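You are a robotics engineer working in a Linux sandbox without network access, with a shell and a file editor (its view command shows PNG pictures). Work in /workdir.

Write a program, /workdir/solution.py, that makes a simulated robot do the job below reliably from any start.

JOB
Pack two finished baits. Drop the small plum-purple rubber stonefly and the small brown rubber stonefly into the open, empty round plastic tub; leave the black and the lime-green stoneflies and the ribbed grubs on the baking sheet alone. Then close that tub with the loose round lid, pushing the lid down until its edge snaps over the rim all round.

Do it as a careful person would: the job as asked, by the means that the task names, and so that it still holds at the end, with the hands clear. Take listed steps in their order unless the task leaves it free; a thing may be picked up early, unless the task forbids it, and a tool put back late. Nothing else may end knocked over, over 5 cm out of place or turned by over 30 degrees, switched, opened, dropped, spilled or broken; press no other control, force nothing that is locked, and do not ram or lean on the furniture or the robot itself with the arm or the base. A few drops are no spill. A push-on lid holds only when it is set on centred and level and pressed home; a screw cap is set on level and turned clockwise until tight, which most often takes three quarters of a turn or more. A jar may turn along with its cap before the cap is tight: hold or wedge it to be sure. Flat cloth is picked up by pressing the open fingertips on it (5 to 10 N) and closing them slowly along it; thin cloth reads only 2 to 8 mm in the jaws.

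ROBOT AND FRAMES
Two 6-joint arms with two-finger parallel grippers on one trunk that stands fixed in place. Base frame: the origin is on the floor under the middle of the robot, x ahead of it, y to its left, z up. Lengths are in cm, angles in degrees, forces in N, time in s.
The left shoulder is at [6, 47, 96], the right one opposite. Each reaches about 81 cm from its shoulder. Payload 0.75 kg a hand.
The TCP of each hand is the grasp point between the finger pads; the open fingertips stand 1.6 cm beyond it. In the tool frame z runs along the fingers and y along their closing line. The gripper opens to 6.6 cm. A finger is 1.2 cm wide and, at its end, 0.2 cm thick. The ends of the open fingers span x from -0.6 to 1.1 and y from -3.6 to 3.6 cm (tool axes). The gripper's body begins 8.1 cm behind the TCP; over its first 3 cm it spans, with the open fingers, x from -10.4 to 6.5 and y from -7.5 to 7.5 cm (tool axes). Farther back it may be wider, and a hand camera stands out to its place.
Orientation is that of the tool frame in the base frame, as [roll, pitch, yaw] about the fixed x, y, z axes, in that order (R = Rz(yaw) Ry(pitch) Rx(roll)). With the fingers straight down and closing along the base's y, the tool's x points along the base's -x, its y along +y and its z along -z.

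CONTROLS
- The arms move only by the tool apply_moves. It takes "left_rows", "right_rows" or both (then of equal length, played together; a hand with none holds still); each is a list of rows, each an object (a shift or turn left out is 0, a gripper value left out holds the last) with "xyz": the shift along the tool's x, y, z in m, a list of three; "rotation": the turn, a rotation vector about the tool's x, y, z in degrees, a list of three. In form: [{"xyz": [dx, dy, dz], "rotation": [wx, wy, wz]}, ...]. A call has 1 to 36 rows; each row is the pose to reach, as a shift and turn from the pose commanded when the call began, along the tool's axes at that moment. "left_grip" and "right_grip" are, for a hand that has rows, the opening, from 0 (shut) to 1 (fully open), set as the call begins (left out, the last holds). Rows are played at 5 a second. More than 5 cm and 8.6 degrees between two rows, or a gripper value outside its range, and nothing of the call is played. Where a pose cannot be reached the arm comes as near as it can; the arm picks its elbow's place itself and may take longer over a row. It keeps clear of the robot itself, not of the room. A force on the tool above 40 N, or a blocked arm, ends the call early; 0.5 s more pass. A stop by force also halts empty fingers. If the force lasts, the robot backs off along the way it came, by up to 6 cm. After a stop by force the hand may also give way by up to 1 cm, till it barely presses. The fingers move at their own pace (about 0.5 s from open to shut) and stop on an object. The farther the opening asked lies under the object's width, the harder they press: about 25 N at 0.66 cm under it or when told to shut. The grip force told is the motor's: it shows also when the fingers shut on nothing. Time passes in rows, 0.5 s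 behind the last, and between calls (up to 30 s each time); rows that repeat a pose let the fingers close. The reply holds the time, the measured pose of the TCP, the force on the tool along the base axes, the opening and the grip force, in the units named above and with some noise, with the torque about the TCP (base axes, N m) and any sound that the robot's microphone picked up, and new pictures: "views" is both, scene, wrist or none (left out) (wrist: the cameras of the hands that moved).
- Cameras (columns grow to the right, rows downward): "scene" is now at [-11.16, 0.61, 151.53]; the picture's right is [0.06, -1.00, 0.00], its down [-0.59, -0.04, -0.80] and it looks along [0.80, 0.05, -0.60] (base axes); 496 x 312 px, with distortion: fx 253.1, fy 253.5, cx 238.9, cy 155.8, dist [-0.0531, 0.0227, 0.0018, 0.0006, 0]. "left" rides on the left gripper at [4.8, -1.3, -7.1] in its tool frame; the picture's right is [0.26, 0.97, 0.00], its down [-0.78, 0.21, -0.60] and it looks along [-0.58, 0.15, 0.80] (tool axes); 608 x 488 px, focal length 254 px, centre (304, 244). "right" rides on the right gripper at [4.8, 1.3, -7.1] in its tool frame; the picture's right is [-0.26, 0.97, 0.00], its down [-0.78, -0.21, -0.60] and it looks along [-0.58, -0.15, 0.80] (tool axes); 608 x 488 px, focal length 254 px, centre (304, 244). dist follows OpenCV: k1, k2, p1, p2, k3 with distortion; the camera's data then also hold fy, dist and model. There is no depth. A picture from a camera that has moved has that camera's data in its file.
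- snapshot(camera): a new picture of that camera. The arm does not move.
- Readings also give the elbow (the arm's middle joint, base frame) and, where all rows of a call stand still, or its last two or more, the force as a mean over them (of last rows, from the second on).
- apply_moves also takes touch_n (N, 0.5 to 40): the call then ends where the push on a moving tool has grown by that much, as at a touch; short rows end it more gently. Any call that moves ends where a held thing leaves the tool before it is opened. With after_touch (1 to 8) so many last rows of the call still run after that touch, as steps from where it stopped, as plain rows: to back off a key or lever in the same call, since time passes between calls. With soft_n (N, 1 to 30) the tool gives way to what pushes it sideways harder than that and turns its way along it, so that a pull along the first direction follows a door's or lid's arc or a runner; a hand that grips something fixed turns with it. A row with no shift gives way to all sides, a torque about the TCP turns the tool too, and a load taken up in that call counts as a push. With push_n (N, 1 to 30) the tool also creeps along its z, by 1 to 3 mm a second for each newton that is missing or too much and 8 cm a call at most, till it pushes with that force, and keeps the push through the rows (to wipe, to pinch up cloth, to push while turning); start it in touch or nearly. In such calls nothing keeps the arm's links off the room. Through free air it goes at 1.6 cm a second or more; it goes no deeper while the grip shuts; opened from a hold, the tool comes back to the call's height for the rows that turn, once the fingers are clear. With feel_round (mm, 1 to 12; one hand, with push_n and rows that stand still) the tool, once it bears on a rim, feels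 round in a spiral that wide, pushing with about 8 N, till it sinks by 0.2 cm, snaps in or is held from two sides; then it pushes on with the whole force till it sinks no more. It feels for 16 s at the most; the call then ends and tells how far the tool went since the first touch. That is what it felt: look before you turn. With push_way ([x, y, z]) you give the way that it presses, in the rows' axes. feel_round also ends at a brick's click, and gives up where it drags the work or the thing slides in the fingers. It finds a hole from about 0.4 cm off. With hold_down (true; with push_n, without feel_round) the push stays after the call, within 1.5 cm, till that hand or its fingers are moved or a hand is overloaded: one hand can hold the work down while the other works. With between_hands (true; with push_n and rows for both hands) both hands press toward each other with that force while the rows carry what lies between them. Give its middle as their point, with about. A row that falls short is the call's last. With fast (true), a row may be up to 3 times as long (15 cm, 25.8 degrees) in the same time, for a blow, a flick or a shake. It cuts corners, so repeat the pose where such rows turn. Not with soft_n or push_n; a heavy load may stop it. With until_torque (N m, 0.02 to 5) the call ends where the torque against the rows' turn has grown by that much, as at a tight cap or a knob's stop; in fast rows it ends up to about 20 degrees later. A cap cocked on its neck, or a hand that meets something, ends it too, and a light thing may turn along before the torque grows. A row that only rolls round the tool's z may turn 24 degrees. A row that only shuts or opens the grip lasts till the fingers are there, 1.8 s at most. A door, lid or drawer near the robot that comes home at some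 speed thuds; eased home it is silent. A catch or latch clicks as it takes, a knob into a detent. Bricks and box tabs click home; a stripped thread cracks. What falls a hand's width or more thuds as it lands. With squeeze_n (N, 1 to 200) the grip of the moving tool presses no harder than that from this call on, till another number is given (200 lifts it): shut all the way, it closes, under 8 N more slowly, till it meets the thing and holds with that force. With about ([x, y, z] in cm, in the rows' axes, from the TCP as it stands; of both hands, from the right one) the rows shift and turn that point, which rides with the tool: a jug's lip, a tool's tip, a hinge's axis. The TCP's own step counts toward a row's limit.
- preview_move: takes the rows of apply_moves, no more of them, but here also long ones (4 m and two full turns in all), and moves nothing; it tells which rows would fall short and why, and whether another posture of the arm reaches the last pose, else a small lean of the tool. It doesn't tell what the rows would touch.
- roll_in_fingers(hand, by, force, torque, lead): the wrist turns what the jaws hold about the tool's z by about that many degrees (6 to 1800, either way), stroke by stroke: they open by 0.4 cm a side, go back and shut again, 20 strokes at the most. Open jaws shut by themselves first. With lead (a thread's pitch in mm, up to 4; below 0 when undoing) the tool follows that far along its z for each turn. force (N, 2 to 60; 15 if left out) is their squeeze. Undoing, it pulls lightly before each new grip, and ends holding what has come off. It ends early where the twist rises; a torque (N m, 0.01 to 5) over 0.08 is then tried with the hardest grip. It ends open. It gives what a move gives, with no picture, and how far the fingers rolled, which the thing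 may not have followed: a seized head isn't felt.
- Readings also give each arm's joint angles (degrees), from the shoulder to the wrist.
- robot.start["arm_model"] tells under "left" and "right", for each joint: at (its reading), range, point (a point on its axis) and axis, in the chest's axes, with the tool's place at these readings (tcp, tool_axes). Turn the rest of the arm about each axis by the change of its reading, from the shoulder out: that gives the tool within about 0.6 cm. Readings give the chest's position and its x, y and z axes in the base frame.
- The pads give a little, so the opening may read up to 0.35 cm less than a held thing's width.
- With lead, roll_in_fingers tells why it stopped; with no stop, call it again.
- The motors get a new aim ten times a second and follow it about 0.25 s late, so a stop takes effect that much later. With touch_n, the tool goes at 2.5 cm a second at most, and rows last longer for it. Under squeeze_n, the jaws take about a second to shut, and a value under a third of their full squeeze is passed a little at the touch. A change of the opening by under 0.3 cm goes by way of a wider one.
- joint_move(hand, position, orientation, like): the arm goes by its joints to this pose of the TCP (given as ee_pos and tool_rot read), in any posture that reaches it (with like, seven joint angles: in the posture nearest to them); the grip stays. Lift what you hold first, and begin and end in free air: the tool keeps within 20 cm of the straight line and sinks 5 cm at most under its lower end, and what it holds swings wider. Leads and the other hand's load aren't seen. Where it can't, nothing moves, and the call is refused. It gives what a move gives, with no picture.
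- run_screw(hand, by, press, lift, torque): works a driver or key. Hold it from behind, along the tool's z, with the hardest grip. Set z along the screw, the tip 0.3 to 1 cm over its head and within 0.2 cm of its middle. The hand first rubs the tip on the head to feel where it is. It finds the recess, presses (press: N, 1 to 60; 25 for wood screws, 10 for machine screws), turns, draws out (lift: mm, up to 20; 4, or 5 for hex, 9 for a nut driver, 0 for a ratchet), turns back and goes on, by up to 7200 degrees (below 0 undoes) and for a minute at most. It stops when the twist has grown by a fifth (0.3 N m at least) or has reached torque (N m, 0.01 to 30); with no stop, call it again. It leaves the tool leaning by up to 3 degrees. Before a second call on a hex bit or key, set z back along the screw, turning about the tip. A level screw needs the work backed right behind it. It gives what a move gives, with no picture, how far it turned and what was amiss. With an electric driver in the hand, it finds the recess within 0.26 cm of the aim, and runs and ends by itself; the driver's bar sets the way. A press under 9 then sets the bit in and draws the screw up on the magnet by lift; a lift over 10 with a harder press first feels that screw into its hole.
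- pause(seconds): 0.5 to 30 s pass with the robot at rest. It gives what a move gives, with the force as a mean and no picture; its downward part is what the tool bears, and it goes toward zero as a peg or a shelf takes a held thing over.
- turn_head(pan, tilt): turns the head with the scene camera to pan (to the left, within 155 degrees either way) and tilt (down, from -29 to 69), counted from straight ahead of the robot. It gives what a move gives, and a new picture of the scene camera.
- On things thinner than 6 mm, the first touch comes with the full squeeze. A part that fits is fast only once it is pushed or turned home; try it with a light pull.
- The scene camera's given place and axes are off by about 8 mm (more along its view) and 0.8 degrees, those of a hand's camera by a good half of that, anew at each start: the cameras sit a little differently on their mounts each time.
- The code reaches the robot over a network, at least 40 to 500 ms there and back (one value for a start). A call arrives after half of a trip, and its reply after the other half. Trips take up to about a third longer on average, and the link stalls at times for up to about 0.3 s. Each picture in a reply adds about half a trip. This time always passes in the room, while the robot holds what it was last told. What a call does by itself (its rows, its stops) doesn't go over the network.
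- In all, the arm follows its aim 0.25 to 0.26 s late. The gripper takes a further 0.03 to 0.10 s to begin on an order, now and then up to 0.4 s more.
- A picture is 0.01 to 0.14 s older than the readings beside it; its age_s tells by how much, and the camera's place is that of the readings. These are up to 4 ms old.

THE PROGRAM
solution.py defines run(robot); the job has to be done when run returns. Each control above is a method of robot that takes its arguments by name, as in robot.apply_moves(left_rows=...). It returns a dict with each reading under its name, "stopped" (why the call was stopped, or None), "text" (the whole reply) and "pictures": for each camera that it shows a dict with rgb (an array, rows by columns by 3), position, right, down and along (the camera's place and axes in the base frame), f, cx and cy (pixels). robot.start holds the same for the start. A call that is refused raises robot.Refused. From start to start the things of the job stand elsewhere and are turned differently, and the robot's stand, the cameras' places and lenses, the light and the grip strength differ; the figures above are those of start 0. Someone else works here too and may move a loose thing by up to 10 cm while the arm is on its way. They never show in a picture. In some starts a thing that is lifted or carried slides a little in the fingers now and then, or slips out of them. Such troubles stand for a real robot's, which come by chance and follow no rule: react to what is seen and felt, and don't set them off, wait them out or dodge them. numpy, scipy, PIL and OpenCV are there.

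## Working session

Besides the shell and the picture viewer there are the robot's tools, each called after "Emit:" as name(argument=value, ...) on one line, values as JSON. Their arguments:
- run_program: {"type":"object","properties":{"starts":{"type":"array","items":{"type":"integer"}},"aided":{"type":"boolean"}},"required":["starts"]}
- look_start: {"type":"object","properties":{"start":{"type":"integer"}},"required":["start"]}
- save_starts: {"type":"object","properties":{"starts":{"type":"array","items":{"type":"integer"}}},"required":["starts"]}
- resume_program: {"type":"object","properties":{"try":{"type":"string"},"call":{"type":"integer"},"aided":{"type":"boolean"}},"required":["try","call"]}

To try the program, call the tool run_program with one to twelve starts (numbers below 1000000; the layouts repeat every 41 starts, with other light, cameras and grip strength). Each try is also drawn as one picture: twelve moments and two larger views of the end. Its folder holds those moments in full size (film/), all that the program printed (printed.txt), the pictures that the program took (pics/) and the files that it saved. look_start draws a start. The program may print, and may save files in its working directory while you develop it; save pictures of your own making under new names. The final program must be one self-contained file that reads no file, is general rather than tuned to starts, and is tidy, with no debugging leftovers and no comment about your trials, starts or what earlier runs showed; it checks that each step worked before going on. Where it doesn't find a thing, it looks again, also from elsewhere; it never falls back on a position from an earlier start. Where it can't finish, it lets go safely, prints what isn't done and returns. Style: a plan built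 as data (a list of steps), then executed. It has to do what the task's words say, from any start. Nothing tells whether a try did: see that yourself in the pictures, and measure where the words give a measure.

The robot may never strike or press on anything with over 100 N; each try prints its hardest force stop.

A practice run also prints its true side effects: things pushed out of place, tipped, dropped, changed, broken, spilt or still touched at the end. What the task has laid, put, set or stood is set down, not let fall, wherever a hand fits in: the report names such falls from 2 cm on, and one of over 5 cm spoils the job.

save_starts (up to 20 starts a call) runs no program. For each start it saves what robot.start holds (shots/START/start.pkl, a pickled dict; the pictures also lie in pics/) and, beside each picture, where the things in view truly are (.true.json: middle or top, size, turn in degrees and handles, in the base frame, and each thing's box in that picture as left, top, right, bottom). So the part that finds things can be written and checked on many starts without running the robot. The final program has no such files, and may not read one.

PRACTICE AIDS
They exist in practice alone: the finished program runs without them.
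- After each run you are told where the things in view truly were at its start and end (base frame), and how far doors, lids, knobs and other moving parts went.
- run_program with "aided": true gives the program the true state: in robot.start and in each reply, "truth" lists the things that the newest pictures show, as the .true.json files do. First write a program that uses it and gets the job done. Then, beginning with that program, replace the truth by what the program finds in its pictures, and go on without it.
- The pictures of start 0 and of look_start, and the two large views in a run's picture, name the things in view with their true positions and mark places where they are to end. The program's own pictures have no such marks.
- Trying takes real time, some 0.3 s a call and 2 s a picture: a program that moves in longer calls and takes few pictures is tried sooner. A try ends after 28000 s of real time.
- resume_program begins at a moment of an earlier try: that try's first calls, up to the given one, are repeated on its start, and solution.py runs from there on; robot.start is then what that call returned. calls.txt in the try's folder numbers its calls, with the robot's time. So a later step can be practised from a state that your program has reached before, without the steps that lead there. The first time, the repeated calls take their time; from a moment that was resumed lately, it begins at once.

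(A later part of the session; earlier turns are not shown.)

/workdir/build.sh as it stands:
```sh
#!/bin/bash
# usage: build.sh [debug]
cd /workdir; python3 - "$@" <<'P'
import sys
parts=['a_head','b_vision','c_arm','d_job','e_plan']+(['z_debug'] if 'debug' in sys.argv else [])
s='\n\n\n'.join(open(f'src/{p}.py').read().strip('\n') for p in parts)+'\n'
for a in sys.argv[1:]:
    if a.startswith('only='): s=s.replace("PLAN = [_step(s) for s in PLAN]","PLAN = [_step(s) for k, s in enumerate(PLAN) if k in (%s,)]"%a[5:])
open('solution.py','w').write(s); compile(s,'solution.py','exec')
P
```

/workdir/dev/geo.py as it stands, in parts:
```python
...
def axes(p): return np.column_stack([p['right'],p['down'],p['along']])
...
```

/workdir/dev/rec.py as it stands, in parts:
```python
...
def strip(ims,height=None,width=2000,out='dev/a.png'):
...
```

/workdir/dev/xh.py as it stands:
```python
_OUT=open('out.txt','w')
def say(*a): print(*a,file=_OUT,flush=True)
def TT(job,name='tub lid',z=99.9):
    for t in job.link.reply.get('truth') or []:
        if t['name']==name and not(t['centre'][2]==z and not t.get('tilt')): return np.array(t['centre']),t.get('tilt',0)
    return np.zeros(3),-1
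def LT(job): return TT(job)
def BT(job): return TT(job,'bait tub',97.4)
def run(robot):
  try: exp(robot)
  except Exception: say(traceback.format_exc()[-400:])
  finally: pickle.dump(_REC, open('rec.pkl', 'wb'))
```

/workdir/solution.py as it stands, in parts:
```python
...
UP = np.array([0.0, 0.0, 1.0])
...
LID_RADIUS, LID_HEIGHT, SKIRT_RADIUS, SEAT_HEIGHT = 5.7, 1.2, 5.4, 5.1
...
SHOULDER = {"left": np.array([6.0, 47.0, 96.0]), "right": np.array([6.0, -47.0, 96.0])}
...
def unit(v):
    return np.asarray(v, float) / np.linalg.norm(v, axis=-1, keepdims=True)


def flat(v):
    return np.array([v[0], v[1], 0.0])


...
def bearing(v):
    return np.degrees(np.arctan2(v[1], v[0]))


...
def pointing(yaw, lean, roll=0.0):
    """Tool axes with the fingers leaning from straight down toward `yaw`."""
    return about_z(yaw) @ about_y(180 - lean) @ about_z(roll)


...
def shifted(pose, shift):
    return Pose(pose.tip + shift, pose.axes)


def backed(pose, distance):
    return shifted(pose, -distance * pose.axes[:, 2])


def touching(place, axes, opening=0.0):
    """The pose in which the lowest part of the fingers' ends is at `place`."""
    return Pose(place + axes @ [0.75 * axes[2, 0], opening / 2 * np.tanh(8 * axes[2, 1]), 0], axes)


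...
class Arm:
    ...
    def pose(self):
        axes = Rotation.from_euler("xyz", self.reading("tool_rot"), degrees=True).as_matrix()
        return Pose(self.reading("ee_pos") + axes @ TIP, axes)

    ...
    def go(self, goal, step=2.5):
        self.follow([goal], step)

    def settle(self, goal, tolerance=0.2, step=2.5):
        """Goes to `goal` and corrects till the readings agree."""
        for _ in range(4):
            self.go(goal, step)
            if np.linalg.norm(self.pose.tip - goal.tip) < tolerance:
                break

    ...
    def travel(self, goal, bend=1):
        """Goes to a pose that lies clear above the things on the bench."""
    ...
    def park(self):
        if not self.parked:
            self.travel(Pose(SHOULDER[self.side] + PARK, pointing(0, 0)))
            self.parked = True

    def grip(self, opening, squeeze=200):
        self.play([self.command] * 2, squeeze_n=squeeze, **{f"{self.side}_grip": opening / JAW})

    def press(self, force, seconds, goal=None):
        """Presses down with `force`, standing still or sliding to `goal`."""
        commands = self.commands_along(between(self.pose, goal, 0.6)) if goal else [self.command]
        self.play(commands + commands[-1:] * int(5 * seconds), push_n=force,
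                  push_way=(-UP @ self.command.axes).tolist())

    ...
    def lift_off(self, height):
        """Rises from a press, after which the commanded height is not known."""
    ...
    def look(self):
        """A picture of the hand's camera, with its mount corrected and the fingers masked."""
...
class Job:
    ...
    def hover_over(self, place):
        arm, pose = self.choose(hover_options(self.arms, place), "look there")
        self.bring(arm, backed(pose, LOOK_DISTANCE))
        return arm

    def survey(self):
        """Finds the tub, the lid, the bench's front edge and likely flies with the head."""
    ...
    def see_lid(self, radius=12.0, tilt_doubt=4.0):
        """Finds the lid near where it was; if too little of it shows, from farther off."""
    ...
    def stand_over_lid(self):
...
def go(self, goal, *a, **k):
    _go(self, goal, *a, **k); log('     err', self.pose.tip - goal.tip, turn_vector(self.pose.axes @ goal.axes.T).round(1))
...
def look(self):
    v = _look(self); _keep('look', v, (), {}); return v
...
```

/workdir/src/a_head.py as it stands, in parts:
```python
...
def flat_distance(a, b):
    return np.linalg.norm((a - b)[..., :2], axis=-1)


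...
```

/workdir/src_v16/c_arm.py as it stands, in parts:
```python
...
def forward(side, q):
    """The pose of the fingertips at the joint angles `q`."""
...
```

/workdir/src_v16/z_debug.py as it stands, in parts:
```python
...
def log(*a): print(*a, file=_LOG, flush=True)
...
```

Emit:
run_program(starts=[246,287,328,369,253,254,255,256,269,270], aided=true)

```text
start 246: the program ran to its end; ended at 380 s after 192 calls; force stops 0; side effects: none; picture: runs/075_start246/film.png
truly, at the start (base frame, cm): plum stonefly middle [54.7, 14.6, 94.3], turned 140.0 degrees; bait tub middle [46.1, 1.4, 97.0], turned 109.0 degrees; brown stonefly middle [36.6, 15.2, 94.3], turned 14.0 degrees
truly, at the end (base frame, cm): bait tub middle [46.1, 2.6, 97.0], turned 115.0 degrees
truly, parts that move: hook drawer slides from 0 (shut) to 300 (open) mm: 0 at the start, 0 to 0 on the way, 0 at the end; tool drawer slides from 0 (shut) to 300 (open) mm: 0 at the start, 0 to 0 on the way, 0 at the end
slide the lid over the edge: the lid does not follow the fingers
done

start 287: the program ran to its end; ended at 502 s after 279 calls; force stops 0; side effects: none; picture: runs/075_start287/film.png
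truly, at the start (base frame, cm): plum stonefly middle [54.7, 14.6, 94.3], turned 140.0 degrees; bait tub middle [46.1, 1.4, 97.0], turned 109.0 degrees; brown stonefly middle [36.6, 15.2, 94.3], turned 14.0 degrees
truly, at the end (base frame, cm): bait tub middle [46.1, 2.0, 97.0], turned 108.0 degrees
truly, parts that move: hook drawer slides from 0 (shut) to 300 (open) mm: 0 at the start, 0 to 0 on the way, 0 at the end; tool drawer slides from 0 (shut) to 300 (open) mm: 0 at the start, 0 to 0 on the way, 0 at the end
slide the lid over the edge: the lid does not follow the fingers
slide the lid over the edge: the lid does not follow the fingers
done

start 328: the program ran to its end; ended at 323 s after 165 calls; force stops 0; side effects: none; picture: runs/075_start328/film.png
truly, at the start (base frame, cm): plum stonefly middle [54.7, 14.6, 94.3], turned 140.0 degrees; bait tub middle [46.1, 1.4, 97.0], turned 109.0 degrees; brown stonefly middle [36.6, 15.2, 94.3], turned 14.0 degrees
truly, at the end (base frame, cm): bait tub middle [45.7, 3.4, 97.0], turned 111.0 degrees
truly, parts that move: hook drawer slides from 0 (shut) to 300 (open) mm: 0 at the start, 0 to 0 on the way, 0 at the end; tool drawer slides from 0 (shut) to 300 (open) mm: 0 at the start, 0 to 0 on the way, 0 at the end
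drop the plum stonefly: the plum stonefly is not in the fingers
let go: the left arm was stopped: stopped in row 1 (left hand): the held thing left the tool; the commanded pose is now the measured one
pick up the brown stonefly: the brown stonefly is no longer where it was
done

start 369: the program ran to its end; ended at 309 s after 141 calls; force stops 0; side effects: none; picture: runs/075_start369/film.png
truly, at the start (base frame, cm): plum stonefly middle [54.7, 14.6, 94.3], turned 140.0 degrees; bait tub middle [46.1, 1.4, 97.0], turned 109.0 degrees; brown stonefly middle [36.6, 15.2, 94.3], turned 14.0 degrees
truly, at the end (base frame, cm): bait tub middle [46.1, 3.7, 97.0], turned 105.0 degrees
truly, parts that move: hook drawer slides from 0 (shut) to 300 (open) mm: 0 at the start, 0 to 0 on the way, 0 at the end; tool drawer slides from 0 (shut) to 300 (open) mm: 0 at the start, 0 to 0 on the way, 0 at the end
done

start 253: the program ran to its end; ended at 300 s after 133 calls; force stops 0; side effects: none; picture: runs/075_start253/film.png
truly, at the start (base frame, cm): plum stonefly middle [44.5, 4.1, 94.3], turned -81.0 degrees; bait tub middle [45.3, -7.5, 97.0], turned -44.0 degrees; brown stonefly middle [49.1, 8.0, 94.3], turned 47.0 degrees; tub lid middle [52.0, -25.0, 94.6], turned -90.0 degrees
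truly, at the end (base frame, cm): plum stonefly middle [44.4, -8.1, 94.7], turned -51.0 degrees; bait tub middle [43.9, -7.7, 97.0], turned -43.0 degrees; brown stonefly middle [43.6, -11.0, 94.7], turned 173.0 degrees; tool drawer middle [53.6, -52.4, 83.5], slid to 0.0 (shut 0.0, open 30.0)
truly, parts that move: hook drawer slides from 0 (shut) to 300 (open) mm: 0 at the start, 0 to 0 on the way, 0 at the end; tool drawer slides from 0 (shut) to 300 (open) mm: 0 at the start, 0 to 0 on the way, 0 at the end
done

start 254: the program ran to its end; ended at 269 s after 134 calls; force stops 0; side effects: none; picture: runs/075_start254/film.png
truly, at the start (base frame, cm): plum stonefly middle [52.8, 20.7, 94.3], turned 42.0 degrees; bait tub middle [50.9, 1.5, 97.0], turned -153.0 degrees; brown stonefly middle [39.9, 12.0, 94.3], turned -160.0 degrees; tool drawer middle [53.6, -42.4, 83.5], slid to 0.0 (shut 0.0, open 30.0); tub lid middle [52.0, -15.0, 94.6], turned -90.0 degrees
truly, at the end (base frame, cm): bait tub middle [49.7, 2.2, 97.0], turned -153.0 degrees; tool drawer middle [53.6, -42.4, 83.5], slid to 0.0 (shut 0.0, open 30.0)
truly, parts that move: tool drawer slides from 0 (shut) to 300 (open) mm: 0 at the start, 0 to 0 on the way, 0 at the end; hook drawer slides from 0 (shut) to 300 (open) mm: 0 at the start, 0 to 0 on the way, 0 at the end
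done

start 255: the program ran to its end; ended at 379 s after 195 calls; force stops 0; side effects: none; picture: runs/075_start255/film.png
truly, at the start (base frame, cm): plum stonefly middle [52.5, 13.5, 94.3], turned -157.0 degrees; bait tub middle [41.6, 12.4, 97.0], turned 7.0 degrees; brown stonefly middle [32.0, 19.1, 94.3], turned 58.0 degrees; tool drawer middle [48.6, -37.4, 83.5], slid to 0.0 (shut 0.0, open 30.0); jug cap middle [66.9, 12.0, 101.2], turned -90.0 degrees; tub lid middle [47.0, -10.0, 94.6], turned -90.0 degrees; hook drawer middle [48.6, 5.4, 83.5], slid to 0.0 (shut 0.0, open 30.0); tub lid middle [67.9, 9.7, 99.9], turned -90.0 degrees
truly, at the end (base frame, cm): bait tub middle [40.0, 13.0, 97.0], turned 14.0 degrees; tub lid middle [40.0, 13.0, 99.6], turned -82.0 degrees; tool drawer middle [48.6, -37.4, 83.5], slid to 0.0 (shut 0.0, open 30.0)
truly, parts that move: tool drawer slides from 0 (shut) to 300 (open) mm: 0 at the start, 0 to 0 on the way, 0 at the end; hook drawer slides from 0 (shut) to 300 (open) mm: 0 at the start, 0 to 0 on the way, 0 at the end
pick up the plum stonefly: the left arm was stopped: stopped in row 6 (left hand): the held thing left the tool; the commanded pose is now the measured one
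pick up the plum stonefly: the jaws did not shut on the plum stonefly
pick up the plum stonefly: the jaws did not shut on the plum stonefly
done

start 256: the program ran to its end; ended at 294 s after 140 calls; force stops 0; side effects: none; picture: runs/075_start256/film.png
truly, at the start (base frame, cm): plum stonefly middle [41.2, 4.1, 94.3], turned -145.0 degrees; bait tub middle [47.8, -10.4, 97.0], turned -69.0 degrees; brown stonefly middle [37.2, 9.7, 94.3], turned -73.0 degrees; tub lid middle [47.0, -30.0, 94.6], turned -90.0 degrees; hook drawer middle [48.6, -14.6, 83.5], slid to 0.0 (shut 0.0, open 30.0); jug cap middle [66.9, -8.0, 101.2], turned -90.0 degrees; tub lid middle [67.9, -10.3, 99.9], turned -90.0 degrees; plastisol puck middle [67.9, -10.3, 96.7], turned -90.0 degrees; bait tub middle [67.9, -10.3, 97.4], turned -90.0 degrees
truly, at the end (base frame, cm): plum stonefly middle [47.8, -9.6, 94.7], turned -141.0 degrees; bait tub middle [47.3, -10.7, 97.0], turned -68.0 degrees; brown stonefly middle [49.4, -10.1, 94.7], turned -131.0 degrees; tool drawer middle [48.6, -57.4, 83.5], slid to 0.0 (shut 0.0, open 30.0); tub lid middle [47.3, -10.7, 99.6], turned -91.0 degrees
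truly, parts that move: hook drawer slides from 0 (shut) to 300 (open) mm: 0 at the start, 0 to 0 on the way, 0 at the end; tool drawer slides from 0 (shut) to 300 (open) mm: 0 at the start, 0 to 0 on the way, 0 at the end
done

start 269: the program ran to its end; ended at 307 s after 144 calls; force stops 0; side effects: none; picture: runs/075_start269/film.png
truly, at the start (base frame, cm): plum stonefly middle [33.6, 5.7, 94.3], turned 91.0 degrees; bait tub middle [40.6, -8.8, 97.0], turned 113.0 degrees; brown stonefly middle [37.4, 14.9, 94.3], turned 108.0 degrees; tub lid middle [42.0, -25.0, 94.6], turned -90.0 degrees; hook drawer middle [43.6, -9.6, 83.5], slid to 0.0 (shut 0.0, open 30.0); jug cap middle [61.9, -3.0, 101.2], turned -90.0 degrees; tub lid middle [62.9, -5.3, 99.9], turned -90.0 degrees; plastisol puck middle [62.9, -5.3, 96.7], turned -90.0 degrees; bait tub middle [62.9, -5.3, 97.4], turned -90.0 degrees
truly, at the end (base frame, cm): plum stonefly middle [38.8, -7.9, 94.7], turned 52.0 degrees; bait tub middle [39.3, -8.5, 97.0], turned 115.0 degrees; brown stonefly middle [40.3, -10.8, 94.7], turned 123.0 degrees; tool drawer middle [43.6, -52.4, 83.5], slid to 0.0 (shut 0.0, open 30.0); tub lid middle [39.3, -8.5, 99.6], turned -82.0 degrees
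truly, parts that move: hook drawer slides from 0 (shut) to 300 (open) mm: 0 at the start, 0 to 0 on the way, 0 at the end; tool drawer slides from 0 (shut) to 300 (open) mm: 0 at the start, 0 to 0 on the way, 0 at the end
done

start 270: the program ran to its end; ended at 299 s after 153 calls; force stops 0; side effects: none; picture: runs/075_start270/film.png
truly, at the start (base frame, cm): plum stonefly middle [36.9, -6.8, 94.3], turned 129.0 degrees; bait tub middle [45.2, -7.5, 97.0], turned 93.0 degrees; brown stonefly middle [44.4, 14.3, 94.3], turned -133.0 degrees; tub lid middle [42.0, -25.0, 94.6], turned -90.0 degrees; hook drawer middle [43.6, -9.6, 83.5], slid to 0.0 (shut 0.0, open 30.0); jug cap middle [61.9, -3.0, 101.2], turned -90.0 degrees; tub lid middle [62.9, -5.3, 99.9], turned -90.0 degrees; plastisol puck middle [62.9, -5.3, 96.7], turned -90.0 degrees; bait tub middle [62.9, -5.3, 97.4], turned -90.0 degrees
truly, at the end (base frame, cm): bait tub middle [44.3, -7.0, 97.0], turned 95.0 degrees; brown stonefly middle [43.1, -4.4, 94.7], turned -35.0 degrees; tool drawer middle [43.6, -52.4, 83.5], slid to 0.0 (shut 0.0, open 30.0)
truly, parts that move: hook drawer slides from 0 (shut) to 300 (open) mm: 0 at the start, 0 to 0 on the way, 0 at the end; tool drawer slides from 0 (shut) to 300 (open) mm: 0 at the start, 0 to 0 on the way, 0 at the end
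pick up the plum stonefly: the plum stonefly is no longer where it was
drop the brown stonefly: the brown stonefly is not to be seen in the tub
done
```

```bash
cd /workdir; python3 dev/sum.py runs/075* | sed 's/<[^>]*>/!/g' | cut -c1-150; for s in 287 246; do echo "--- $s"; awk '/== slide the lid near/{f=1} f' runs/075_start$s/log.txt | awk '/== pinch/{exit} 1' | grep "snapshot\|push_n\|TROUBLE" | sed 's/pl\[[^]]*\] y[-0-9]* //; s/br\[[^]]*\] y[-0-9]* //; s/tub\[[^]]*\] t[0-9]* //; s/  */ /g; s/{.push_n.: 6}//' | cut -c1-130 | head -28; done
```

```text
075_start246 t380 ! op0.77 -0.1,-0.1,2.7/0 m1.0 [0.4 0.6] stray [-0.4 -0.5] SNAP P done
075_start253 t300 op0.69 0.0,0.0,2.7/0 m1.3 [-0.3 0.3] stray [-0.9 -0.2] P SNAP done
075_start254 t269 op0.73 -0.1,0.2,2.7/0 m1.0 [-0.6 0.5] stray [-0.5 0.1] P SNAP done
075_start255 t379 ! ! ! op0.73 0.0,0.0,2.7/0 m0.9 [-0.9 -0.1] stray [-0.3 0.3] SNAP P done
075_start256 t294 op0.73 0.0,-0.3,2.7/0 m0.4 [-0.7 0. ] stray [-0.1 -0.2] SNAP P done
075_start269 t307 op0.63 0.0,0.0,2.7/0 m1.3 [-0.5 -0.1] stray [-0.5 0.2] SNAP P done
075_start270 t299 ! ! op0.71 0.0,0.0,2.7/0 m1.1 [-0.6 -0.3] stray [-0.5 0.5] SNAP P done
075_start287 t502 ! ! op0.74 -0.2,0.3,2.6/0 m0.2 [0.2 -0.5] stray [-0.4 0.3] P SNAP done
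075_start328 t323 ! ! op0.76 0.0,0.0,2.7/0 m0.5 [0.3 0.4] stray [-0.3 -0.3] SNAP P done
075_start369 t309 op0.73 0.0,0.3,2.7/0 m0.1 [0.3 0.2] stray [-0.3 0.3] P SNAP done
--- 287
#64 snapshot right lid[68.6, -9.2, 94.6] t0
#68 t125 r r13  tip [67.93 -9.98 95.93] op 2.47 [12.7, 6.1, 11.5] q [30. 45. 52. 0. 31. 89.]
#69 t129 r r18  tip [ 62.37 -15.37 95.91] op 2.28 [6.0, 5.9, 8.3] q [28. 28. 86. 14. 10. 75.]
#77 snapshot right lid[63.0, -15.1, 94.6] t0
#79 snapshot right lid[63.0, -15.1, 94.6] t0
#83 t149 r r13  tip [ 65.55 -13.47 95.8 ] op 2.5 [1.8, 1.3, 7.5] q [29. 41. 54. 0. 43. 89.]
#84 t153 r r15  tip [ 61.47 -17.44 95.83] op 2.36 [15.9, 9.3, 11.6] q [27. 27. 81. 4. 26. 85.]
#91 snapshot right lid[62.8, -15.3, 94.6] t0
#95 t170 r r13  tip [ 65.36 -13.59 95.83] op 2.49 [4.8, 2.8, 10.2] q [29. 40. 55. 0. 43. 90.]
#96 t173 r r15  tip [ 61.42 -17.38 95.79] op 2.37 [16.1, 9.7, 10.1] q [27. 27. 81. 4. 26. 85.]
#104 snapshot right lid[62.5, -15.7, 94.6] t0
#108 t191 r r13  tip [ 64.93 -14.27 95.83] op 2.52 [5.3, 3.6, 10.6] q [29. 38. 59. 1. 41. 89.]
#109 t194 r r14  tip [ 61.29 -17.76 95.81] op 2.35 [16.0, 9.5, 11.5] q [27. 26. 82. 5. 26. 85.]
#117 snapshot right lid[62.3, -15.9, 94.6] t0
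#121 t212 r r13  tip [ 64.96 -14.28 95.82] op 2.51 [7.2, 4.1, 10.6] q [29. 38. 59. 0. 41. 90.]
#122 t215 r r13  tip [ 61.6 -17.49 95.8 ] op 2.37 [15.1, 10.2, 11.4] q [27. 27. 81. 3. 27. 86.]
#130 snapshot right lid[62.3, -16.1, 94.6] t0
!! TROUBLE the lid does not follow the fingers
#134 snapshot left lid[62.3, -16.1, 94.6] t0
#137 snapshot right lid[62.3, -16.1, 94.6] t0
#139 snapshot right lid[62.3, -16.1, 94.6] t0
#143 t260 r r13  tip [ 64.74 -14.51 95.81] op 2.5 [1.7, 1.2, 8.3] q [28. 38. 60. 1. 41. 89.]
#144 t264 r r13  tip [ 61.27 -17.75 95.82] op 2.36 [14.4, 9.4, 11.6] q [27. 26. 82. 4. 26. 86.]
#152 snapshot right lid[62.2, -16.2, 94.6] t0
#156 t281 r r13  tip [ 64.75 -14.63 95.82] op 2.5 [1.6, -0.2, 8.4] q [29. 38. 60. -0. 41. 90.]
#157 t284 r r13  tip [ 61.49 -17.69 95.81] op 2.39 [15.2, 10.3, 11.2] q [27. 27. 81. 3. 26. 86.]
#165 snapshot right lid[62.2, -16.3, 94.6] t0
#169 t301 r r13  tip [ 64.81 -14.69 95.82] op 2.5 [1.0, 0.2, 8.1] q [28. 38. 60. 0. 40. 90.]
--- 246
#75 snapshot right lid[68.6, -9.2, 94.6] t0
#79 t155 r r13  tip [68.08 -9.78 95.96] op 2.52 [9.5, 5.0, 11.4] q [31. 46. 51. 0. 32. 90.]
#80 t159 r r19  tip [ 62.37 -15.31 95.94] op 2.4 [16.2, 8.5, 11.8] q [28. 28. 86. 12. 10. 77.]
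#88 snapshot right lid[62.9, -15.3, 94.6] t0
#90 snapshot right lid[62.9, -15.3, 94.6] t0
#94 t181 r r13  tip [ 65.4 -14.05 95.81] op 2.55 [11.0, 7.7, 11.5] q [29. 40. 56. 0. 42. 90.]
#95 t185 r r15  tip [ 61.3 -18.1 95.85] op 2.46 [14.2, 9.0, 11.4] q [27. 26. 83. 4. 26. 85.]
#103 snapshot right lid[62.7, -15.5, 94.6] t0
#107 t205 r r13  tip [ 65.15 -14.09 95.82] op 2.54 [6.2, 2.7, 10.4] q [29. 39. 57. 0. 42. 90.]
#108 t208 r r14  tip [ 61.25 -17.85 95.83] op 2.44 [14.6, 10.0, 11.9] q [27. 26. 82. 4. 27. 85.]
#115 snapshot right lid[62.0, -16.2, 94.6] t0
#119 t227 r r13  tip [ 64.65 -14.95 96.03] op 2.56 [-3.9, -2.7, 7.0] q [ 32. 38. 59. -17. 44. 116.]
#120 t230 r r13  tip [ 61.46 -17.89 96.04] op 2.48 [14.0, 10.8, 11.1] q [ 31. 27. 80. -21. 31. 121.]
#128 snapshot right lid[59.5, -18.7, 94.6] t0
#132 t250 r r13  tip [ 62.2 -17.05 95.7 ] op 2.55 [-1.3, -0.9, 7.4] q [28. 36. 59. -0. 53. 90.]
#133 t252 r r7  tip [ 61.33 -17.52 95.73] op 2.5 [19.0, 11.7, 11.7] q [28. 31. 69. 0. 44. 90.]
#140 snapshot right lid[58.6, -19.4, 94.6] t0
!! TROUBLE the lid does not follow the fingers
#144 snapshot left lid[58.6, -19.4, 94.6] t0
#147 snapshot right lid[58.6, -19.4, 94.6] t0
#149 snapshot right lid[58.6, -19.4, 94.6] t0
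```

```bash
cd /workdir; cat > dev/t_follow.py <<'E'
import sys,glob,re,collections; sys.path.insert(0,'dev')
from rec import *
S=collections.defaultdict(list)
for f in sorted(sum((glob.glob('runs/%s*/log.txt'%p) for p in sys.argv[1:]),[])):
    step='';lid=None;presses=[]
    for l in open(f):
        if l.startswith('=='): step=l[3:].strip()
        m=re.search(r'snapshot.* lid\[([^\]]*)\]',l)
        if m:
            new=np.array(eval(m.group(1)))
            if len(presses)==2 and lid is not None:
                (s,side,a,q,F),(_,_,b,_,F2)=presses; p=forward(side,q); lean=np.degrees(np.arccos(-p.axes[2,2])); roll=abs(p.axes[2,1])>abs(p.axes[2,0])
                d=flat_distance(a,b)
                if d>2: S[(s[14:18],int(round(lean/5)*5),'flat' if roll and lean>3 else 'edge')].append((round(flat_distance(new,lid)/d,2),f[5:8]+':'+f.split('start')[1].split('/')[0]))
            lid=new; presses=[]
        m=re.match(r"#\d+ t\d+ ([lr]) r\d+ \{'push_n': 6\} tip \[([^\]]*)\] op \S+ (\[[^\]]*\]) q \[([^\]]*)\]",l)
        if m and step.startswith('slide'): presses.append((step,'left' if m[1]=='l' else 'right',np.array(m[2].split(),float),np.array(m[4].split(),float),eval(m[3])))
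for k in sorted(S):
    v=sorted(S[k]); print(k,len(v),'med',v[len(v)//2][0],' '.join('%.2f(%s)'%x for x in v[:5]), '...max %.2f'%v[-1][0])
E
python3 dev/t_follow.py 05 06 07; grep -l "SLIDE\|slide" dev/x*.py; cat dev/t_slide.py | head -30
```

```text
('near', 0, 'edge') 33 med 1.0 0.91(070:133) 0.92(072:174) 0.93(058:92) 0.93(059:92) 0.94(075:270) ...max 1.07
('near', 5, 'edge') 18 med 1.02 0.91(070:131) 0.97(072:130) 0.97(075:253) 1.00(055:20) 1.00(058:85) ...max 1.07
('near', 10, 'edge') 30 med 1.03 0.97(075:255) 0.98(063:101) 0.98(075:254) 0.99(058:84) 1.00(069:125) ...max 1.07
('near', 15, 'edge') 18 med 1.03 0.97(074:224) 0.99(055:22) 0.99(069:104) 0.99(073:207) 0.99(074:225) ...max 1.07
('near', 20, 'edge') 3 med 1.03 1.03(072:186) 1.03(074:227) 1.04(057:16) ...max 1.04
('near', 25, 'edge') 4 med 1.03 1.02(059:98) 1.02(073:221) 1.03(074:221) 1.06(074:262) ...max 1.06
('near', 50, 'flat') 7 med 1.05 1.04(075:328) 1.04(075:369) 1.05(057:0) 1.05(075:246) 1.05(075:287) ...max 1.06
('over', 0, 'edge') 64 med 1.05 0.97(055:24) 1.00(072:130) 1.01(058:95) 1.01(063:100) 1.01(063:102) ...max 1.15
('over', 5, 'edge') 32 med 1.06 0.99(055:19) 1.00(068:90) 1.01(058:90) 1.03(059:90) 1.03(069:104) ...max 1.17
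('over', 10, 'edge') 5 med 1.04 1.00(070:131) 1.01(074:227) 1.04(075:254) 1.05(072:186) 1.05(073:211) ...max 1.05
('over', 15, 'edge') 2 med 1.04 1.02(057:16) 1.04(072:172) ...max 1.04
('over', 20, 'edge') 3 med 1.06 1.02(074:221) 1.06(073:221) 1.06(074:262) ...max 1.06
('over', 30, 'flat') 1 med 0.97 0.97(068:123) ...max 0.97
('over', 35, 'flat') 5 med 1.06 1.05(073:205) 1.05(075:287) 1.06(057:0) 1.08(075:369) 1.10(075:328) ...max 1.10
('over', 40, 'flat') 13 med 0.05 0.02(075:287) 0.02(075:287) 0.03(075:287) 0.03(075:287) 0.04(075:287) ...max 0.81
dev/x10.py
dev/x11.py
dev/x17.py
import pickle,sys,time,json
exec(''.join(open('src/'+f+'.py').read()+'\n' for f in('a_head','b_vision','c_arm','d_job')))
np.set_printoptions(precision=1,suppress=True,linewidth=200)
class R: pass
for s in range(30):
    r=R(); r.start=pickle.load(open(f'shots/{s}/start.pkl','rb')); J=Job(r)
    v=View(r.start['pictures']['scene'])
    tub,lid=(find_round(v,sh,WORK_MIDDLE,WORK_RADIUS,0.02,0.3) for sh in (TUB,LID))
    J.tub,J.lid=tub.foot,lid.foot; J.edge=find_front_edge(v,lid.foot,span(70,1.0),40)
    side=min(SHOULDER,key=lambda k:flat_distance(SHOULDER[k],J.lid)); out=[]
    for b in (2,3,3.5):
        st=J.lid-b*unit(flat(J.lid-SHOULDER[side]))+1.2*UP
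        out.append(min([lean for lean in range(0,60,2) if joint_room(side,[Pose(st+z*UP,pointing(bearing(st-SHOULDER[side]),lean)) for z in (0,2.5)],1)>3],default=99))
    print(s,J.lid[:2],'%.0f'%flat_distance(SHOULDER[side],J.lid),'in %.0f'%bearing(J.edge.inward),out,end=' | ' if s%3<2 else '\n')
```

```bash
cd /workdir; cat > dev/x23.py <<'E'
def exp(robot):
    job=Job(robot); arm=job.hand=job.arms[1]
    for a in job.arms: a.park()
    job.survey(); job.hover_over(job.lid); arm=job.hand; job.see_lid(); job.stand_over_lid(); arm=job.hand
    home=job.lid.copy(); T0=LT(job)[0]; out=unit(flat(home-SHOULDER[arm.side])); T=T0
    def slide(lean,roll,opening,beyond,shift,force=6):
        nonlocal T
        lid=home+flat(T-T0); pose=touching(lid+beyond*out+LID_HEIGHT*UP,pointing(bearing(out),lean,roll),opening)
        arm.travel(backed(pose,5.0)); arm.grip(opening); arm.settle(shifted(pose,1.5*UP),0.4); arm.press(force,2.4); a=arm.pose.tip
        arm.press(force,0.6,shifted(arm.pose,shift)); b=arm.pose.tip; arm.lift_off(2.0); arm.go(backed(pose,9.0)); arm.look()
        new=LT(job)[0]; r=flat_distance(new,T)/flat_distance(a,b); T=new
        return r,a[2]-pose.tip[2]
    for roll,opening in ((90,2.6),(90,0.4),(0,2.6)):
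        for lean in (30,35,40,45,50):
            row=[]
            for beyond in (2,-2):
                if flat_distance(T,T0)>2.5: slide(22,0,2.6,0,flat(T0-T)+1.5*out)
                try: row.append('b%+d: %.2f dz%.2f'%(beyond,*slide(lean,roll,opening,beyond,-3.5*out)))
                except Trouble as t: row.append('b%+d: %s'%(beyond,str(t)[-30:])); arm.lift_off(2.0)
            say('roll',roll,'op',opening,'lean',lean,*row)
E
./build.sh debug; cat dev/xh.py dev/x23.py >> solution.py
```

```text
(no output)
```

Emit:
run_program(starts=[262,303], aided=true)

```text
start 262: the program ran to its end; ended at 834 s after 483 calls; force stops 0; side effects: none; picture: runs/076_start262/film.png
truly, at the start (base frame, cm): plum stonefly middle [39.1, 27.5, 94.3], turned -160.0 degrees; bait tub middle [40.1, 16.6, 97.0], turned -40.0 degrees; brown stonefly middle [54.8, 41.2, 94.3], turned -179.0 degrees; jug cap middle [66.9, 22.0, 101.2], turned -90.0 degrees; tub lid middle [47.0, 0.0, 94.6], turned -90.0 degrees; hook drawer middle [48.6, 15.4, 83.5], slid to 0.0 (shut 0.0, open 30.0); tool drawer middle [48.6, -27.4, 83.5], slid to 0.0 (shut 0.0, open 30.0); tub lid middle [67.9, 19.7, 99.9], turned -90.0 degrees; plastisol puck middle [67.9, 19.7, 96.7], turned -90.0 degrees; bait tub middle [67.9, 19.7, 97.4], turned -90.0 degrees
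truly, at the end (base frame, cm): plum stonefly middle [39.1, 27.5, 94.3], turned -160.0 degrees; bait tub middle [40.1, 16.6, 97.0], turned -40.0 degrees; brown stonefly middle [54.8, 41.2, 94.3], turned -179.0 degrees; tub lid middle [48.2, 1.6, 94.6], turned -76.0 degrees; hook drawer middle [48.6, 15.4, 83.5], slid to 0.0 (shut 0.0, open 30.0); tool drawer middle [48.6, -27.4, 83.5], slid to 0.0 (shut 0.0, open 30.0); amber grub middle [70.3, 1.2, 94.9]; olive grub middle [71.6, -7.1, 94.9], turned -88.0 degrees; olive grub middle [73.0, 0.4, 94.9], turned -88.0 degrees; olive grub middle [73.5, -7.1, 94.9], turned -89.0 degrees; olive grub middle [75.0, 0.4, 94.9], turned -88.0 degrees; olive grub middle [75.5, -7.2, 94.9], turned -88.0 degrees; tub lid middle [67.9, 19.7, 99.9], turned -90.0 degrees; plastisol puck middle [67.9, 19.7, 96.7], turned -90.0 degrees; bait tub middle [67.9, 19.7, 97.4], turned -90.0 degrees; olive grub middle [77.0, 0.0, 94.9], turned -88.0 degrees
truly, parts that move: hook drawer slides from 0 (shut) to 300 (open) mm: 0 at the start, 0 to 0 on the way, 0 at the end; tool drawer slides from 0 (shut) to 300 (open) mm: 0 at the start, 0 to 0 on the way, 0 at the end

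start 303: the program ran to its end; ended at 797 s after 488 calls; force stops 0; side effects: none; picture: runs/076_start303/film.png
truly, at the start (base frame, cm): plum stonefly middle [39.1, 27.5, 94.3], turned -160.0 degrees; bait tub middle [40.1, 16.6, 97.0], turned -40.0 degrees; brown stonefly middle [54.8, 41.2, 94.3], turned -179.0 degrees; jug cap middle [66.9, 22.0, 101.2], turned -90.0 degrees; tub lid middle [47.0, 0.0, 94.6], turned -90.0 degrees; hook drawer middle [48.6, 15.4, 83.5], slid to 0.0 (shut 0.0, open 30.0); tub lid middle [67.9, 19.7, 99.9], turned -90.0 degrees; tool drawer middle [48.6, -27.4, 83.5], slid to 0.0 (shut 0.0, open 30.0); plastisol puck middle [67.9, 19.7, 96.7], turned -90.0 degrees; bait tub middle [67.9, 19.7, 97.4], turned -90.0 degrees
truly, at the end (base frame, cm): plum stonefly middle [39.1, 27.5, 94.3], turned -160.0 degrees; bait tub middle [40.1, 16.6, 97.0], turned -40.0 degrees; brown stonefly middle [54.8, 41.2, 94.3], turned -179.0 degrees; tub lid middle [48.2, 1.4, 94.6], turned -77.0 degrees; hook drawer middle [48.6, 15.4, 83.5], slid to 0.0 (shut 0.0, open 30.0); tool drawer middle [48.6, -27.4, 83.5], slid to 0.0 (shut 0.0, open 30.0); amber grub middle [70.3, 1.2, 94.9]; olive grub middle [71.6, -7.1, 94.9], turned -88.0 degrees; olive grub middle [73.0, 0.4, 94.9], turned -88.0 degrees; olive grub middle [73.5, -7.1, 94.9], turned -89.0 degrees; olive grub middle [75.0, 0.4, 94.9], turned -88.0 degrees; olive grub middle [75.5, -7.2, 94.9], turned -88.0 degrees; tub lid middle [67.9, 19.7, 99.9], turned -90.0 degrees; plastisol puck middle [67.9, 19.7, 96.7], turned -90.0 degrees; bait tub middle [67.9, 19.7, 97.4], turned -90.0 degrees; olive grub middle [77.0, 0.0, 94.9], turned -88.0 degrees
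truly, parts that move: hook drawer slides from 0 (shut) to 300 (open) mm: 0 at the start, 0 to 0 on the way, 0 at the end; tool drawer slides from 0 (shut) to 300 (open) mm: 0 at the start, 0 to 0 on the way, 0 at the end
```

```bash
cd /workdir; cat runs/076_start262/out.txt | tail -60; echo ------; cat runs/076_start303/out.txt | tail -60
```

```text
roll 90 op 2.6 lean 30 b+2: 1.08 dz0.36 b-2: 1.11 dz0.38
roll 90 op 2.6 lean 35 b+2: 1.12 dz0.35 b-2: 1.10 dz0.36
roll 90 op 2.6 lean 40 b+2: 0.25 dz0.33 b-2: 0.31 dz0.32
roll 90 op 2.6 lean 45 b+2: 1.13 dz0.33 b-2: 1.21 dz0.34
roll 90 op 2.6 lean 50 b+2: 1.10 dz0.33 b-2: 1.22 dz0.28
roll 90 op 0.4 lean 30 b+2: 1.10 dz0.35 b-2: 1.04 dz0.32
roll 90 op 0.4 lean 35 b+2: 1.13 dz0.31 b-2: 1.16 dz0.32
roll 90 op 0.4 lean 40 b+2: 0.39 dz0.29 b-2: 1.13 dz0.30
roll 90 op 0.4 lean 45 b+2: 1.21 dz0.29 b-2: 1.24 dz0.29
roll 90 op 0.4 lean 50 b+2: 1.18 dz0.28 b-2: 1.20 dz0.25
roll 0 op 2.6 lean 30 b+2: 1.04 dz0.36 b-2: 1.15 dz0.34
roll 0 op 2.6 lean 35 b+2: 1.12 dz0.33 b-2: 1.16 dz0.28
roll 0 op 2.6 lean 40 b+2: 0.08 dz0.26 b-2: 0.00 dz0.22
roll 0 op 2.6 lean 45 b+2: 0.00 dz0.21 b-2: 0.00 dz0.22
roll 0 op 2.6 lean 50 b+2: 0.00 dz0.16 b-2: 0.00 dz0.13
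------
roll 90 op 2.6 lean 30 b+2: 1.03 dz0.37 b-2: 1.13 dz0.36
roll 90 op 2.6 lean 35 b+2: 1.15 dz0.36 b-2: 1.03 dz0.34
roll 90 op 2.6 lean 40 b+2: 0.59 dz0.35 b-2: 0.46 dz0.35
roll 90 op 2.6 lean 45 b+2: 1.13 dz0.32 b-2: 1.16 dz0.33
roll 90 op 2.6 lean 50 b+2: 1.21 dz0.31 b-2: 1.22 dz0.31
roll 90 op 0.4 lean 30 b+2: 1.15 dz0.32 b-2: 1.10 dz0.30
roll 90 op 0.4 lean 35 b+2: 1.20 dz0.29 b-2: 1.16 dz0.33
roll 90 op 0.4 lean 40 b+2: 0.37 dz0.30 b-2: 0.35 dz0.30
roll 90 op 0.4 lean 45 b+2: 1.18 dz0.27 b-2: 1.23 dz0.30
roll 90 op 0.4 lean 50 b+2: 1.28 dz0.27 b-2: 1.20 dz0.26
roll 0 op 2.6 lean 30 b+2: 1.12 dz0.35 b-2: 1.10 dz0.35
roll 0 op 2.6 lean 35 b+2: 1.13 dz0.30 b-2: 1.15 dz0.29
roll 0 op 2.6 lean 40 b+2: 0.56 dz0.22 b-2: 0.07 dz0.22
roll 0 op 2.6 lean 45 b+2: 0.00 dz0.18 b-2: 0.03 dz0.20
roll 0 op 2.6 lean 50 b+2: 0.00 dz0.16 b-2: 0.00 dz0.12
```

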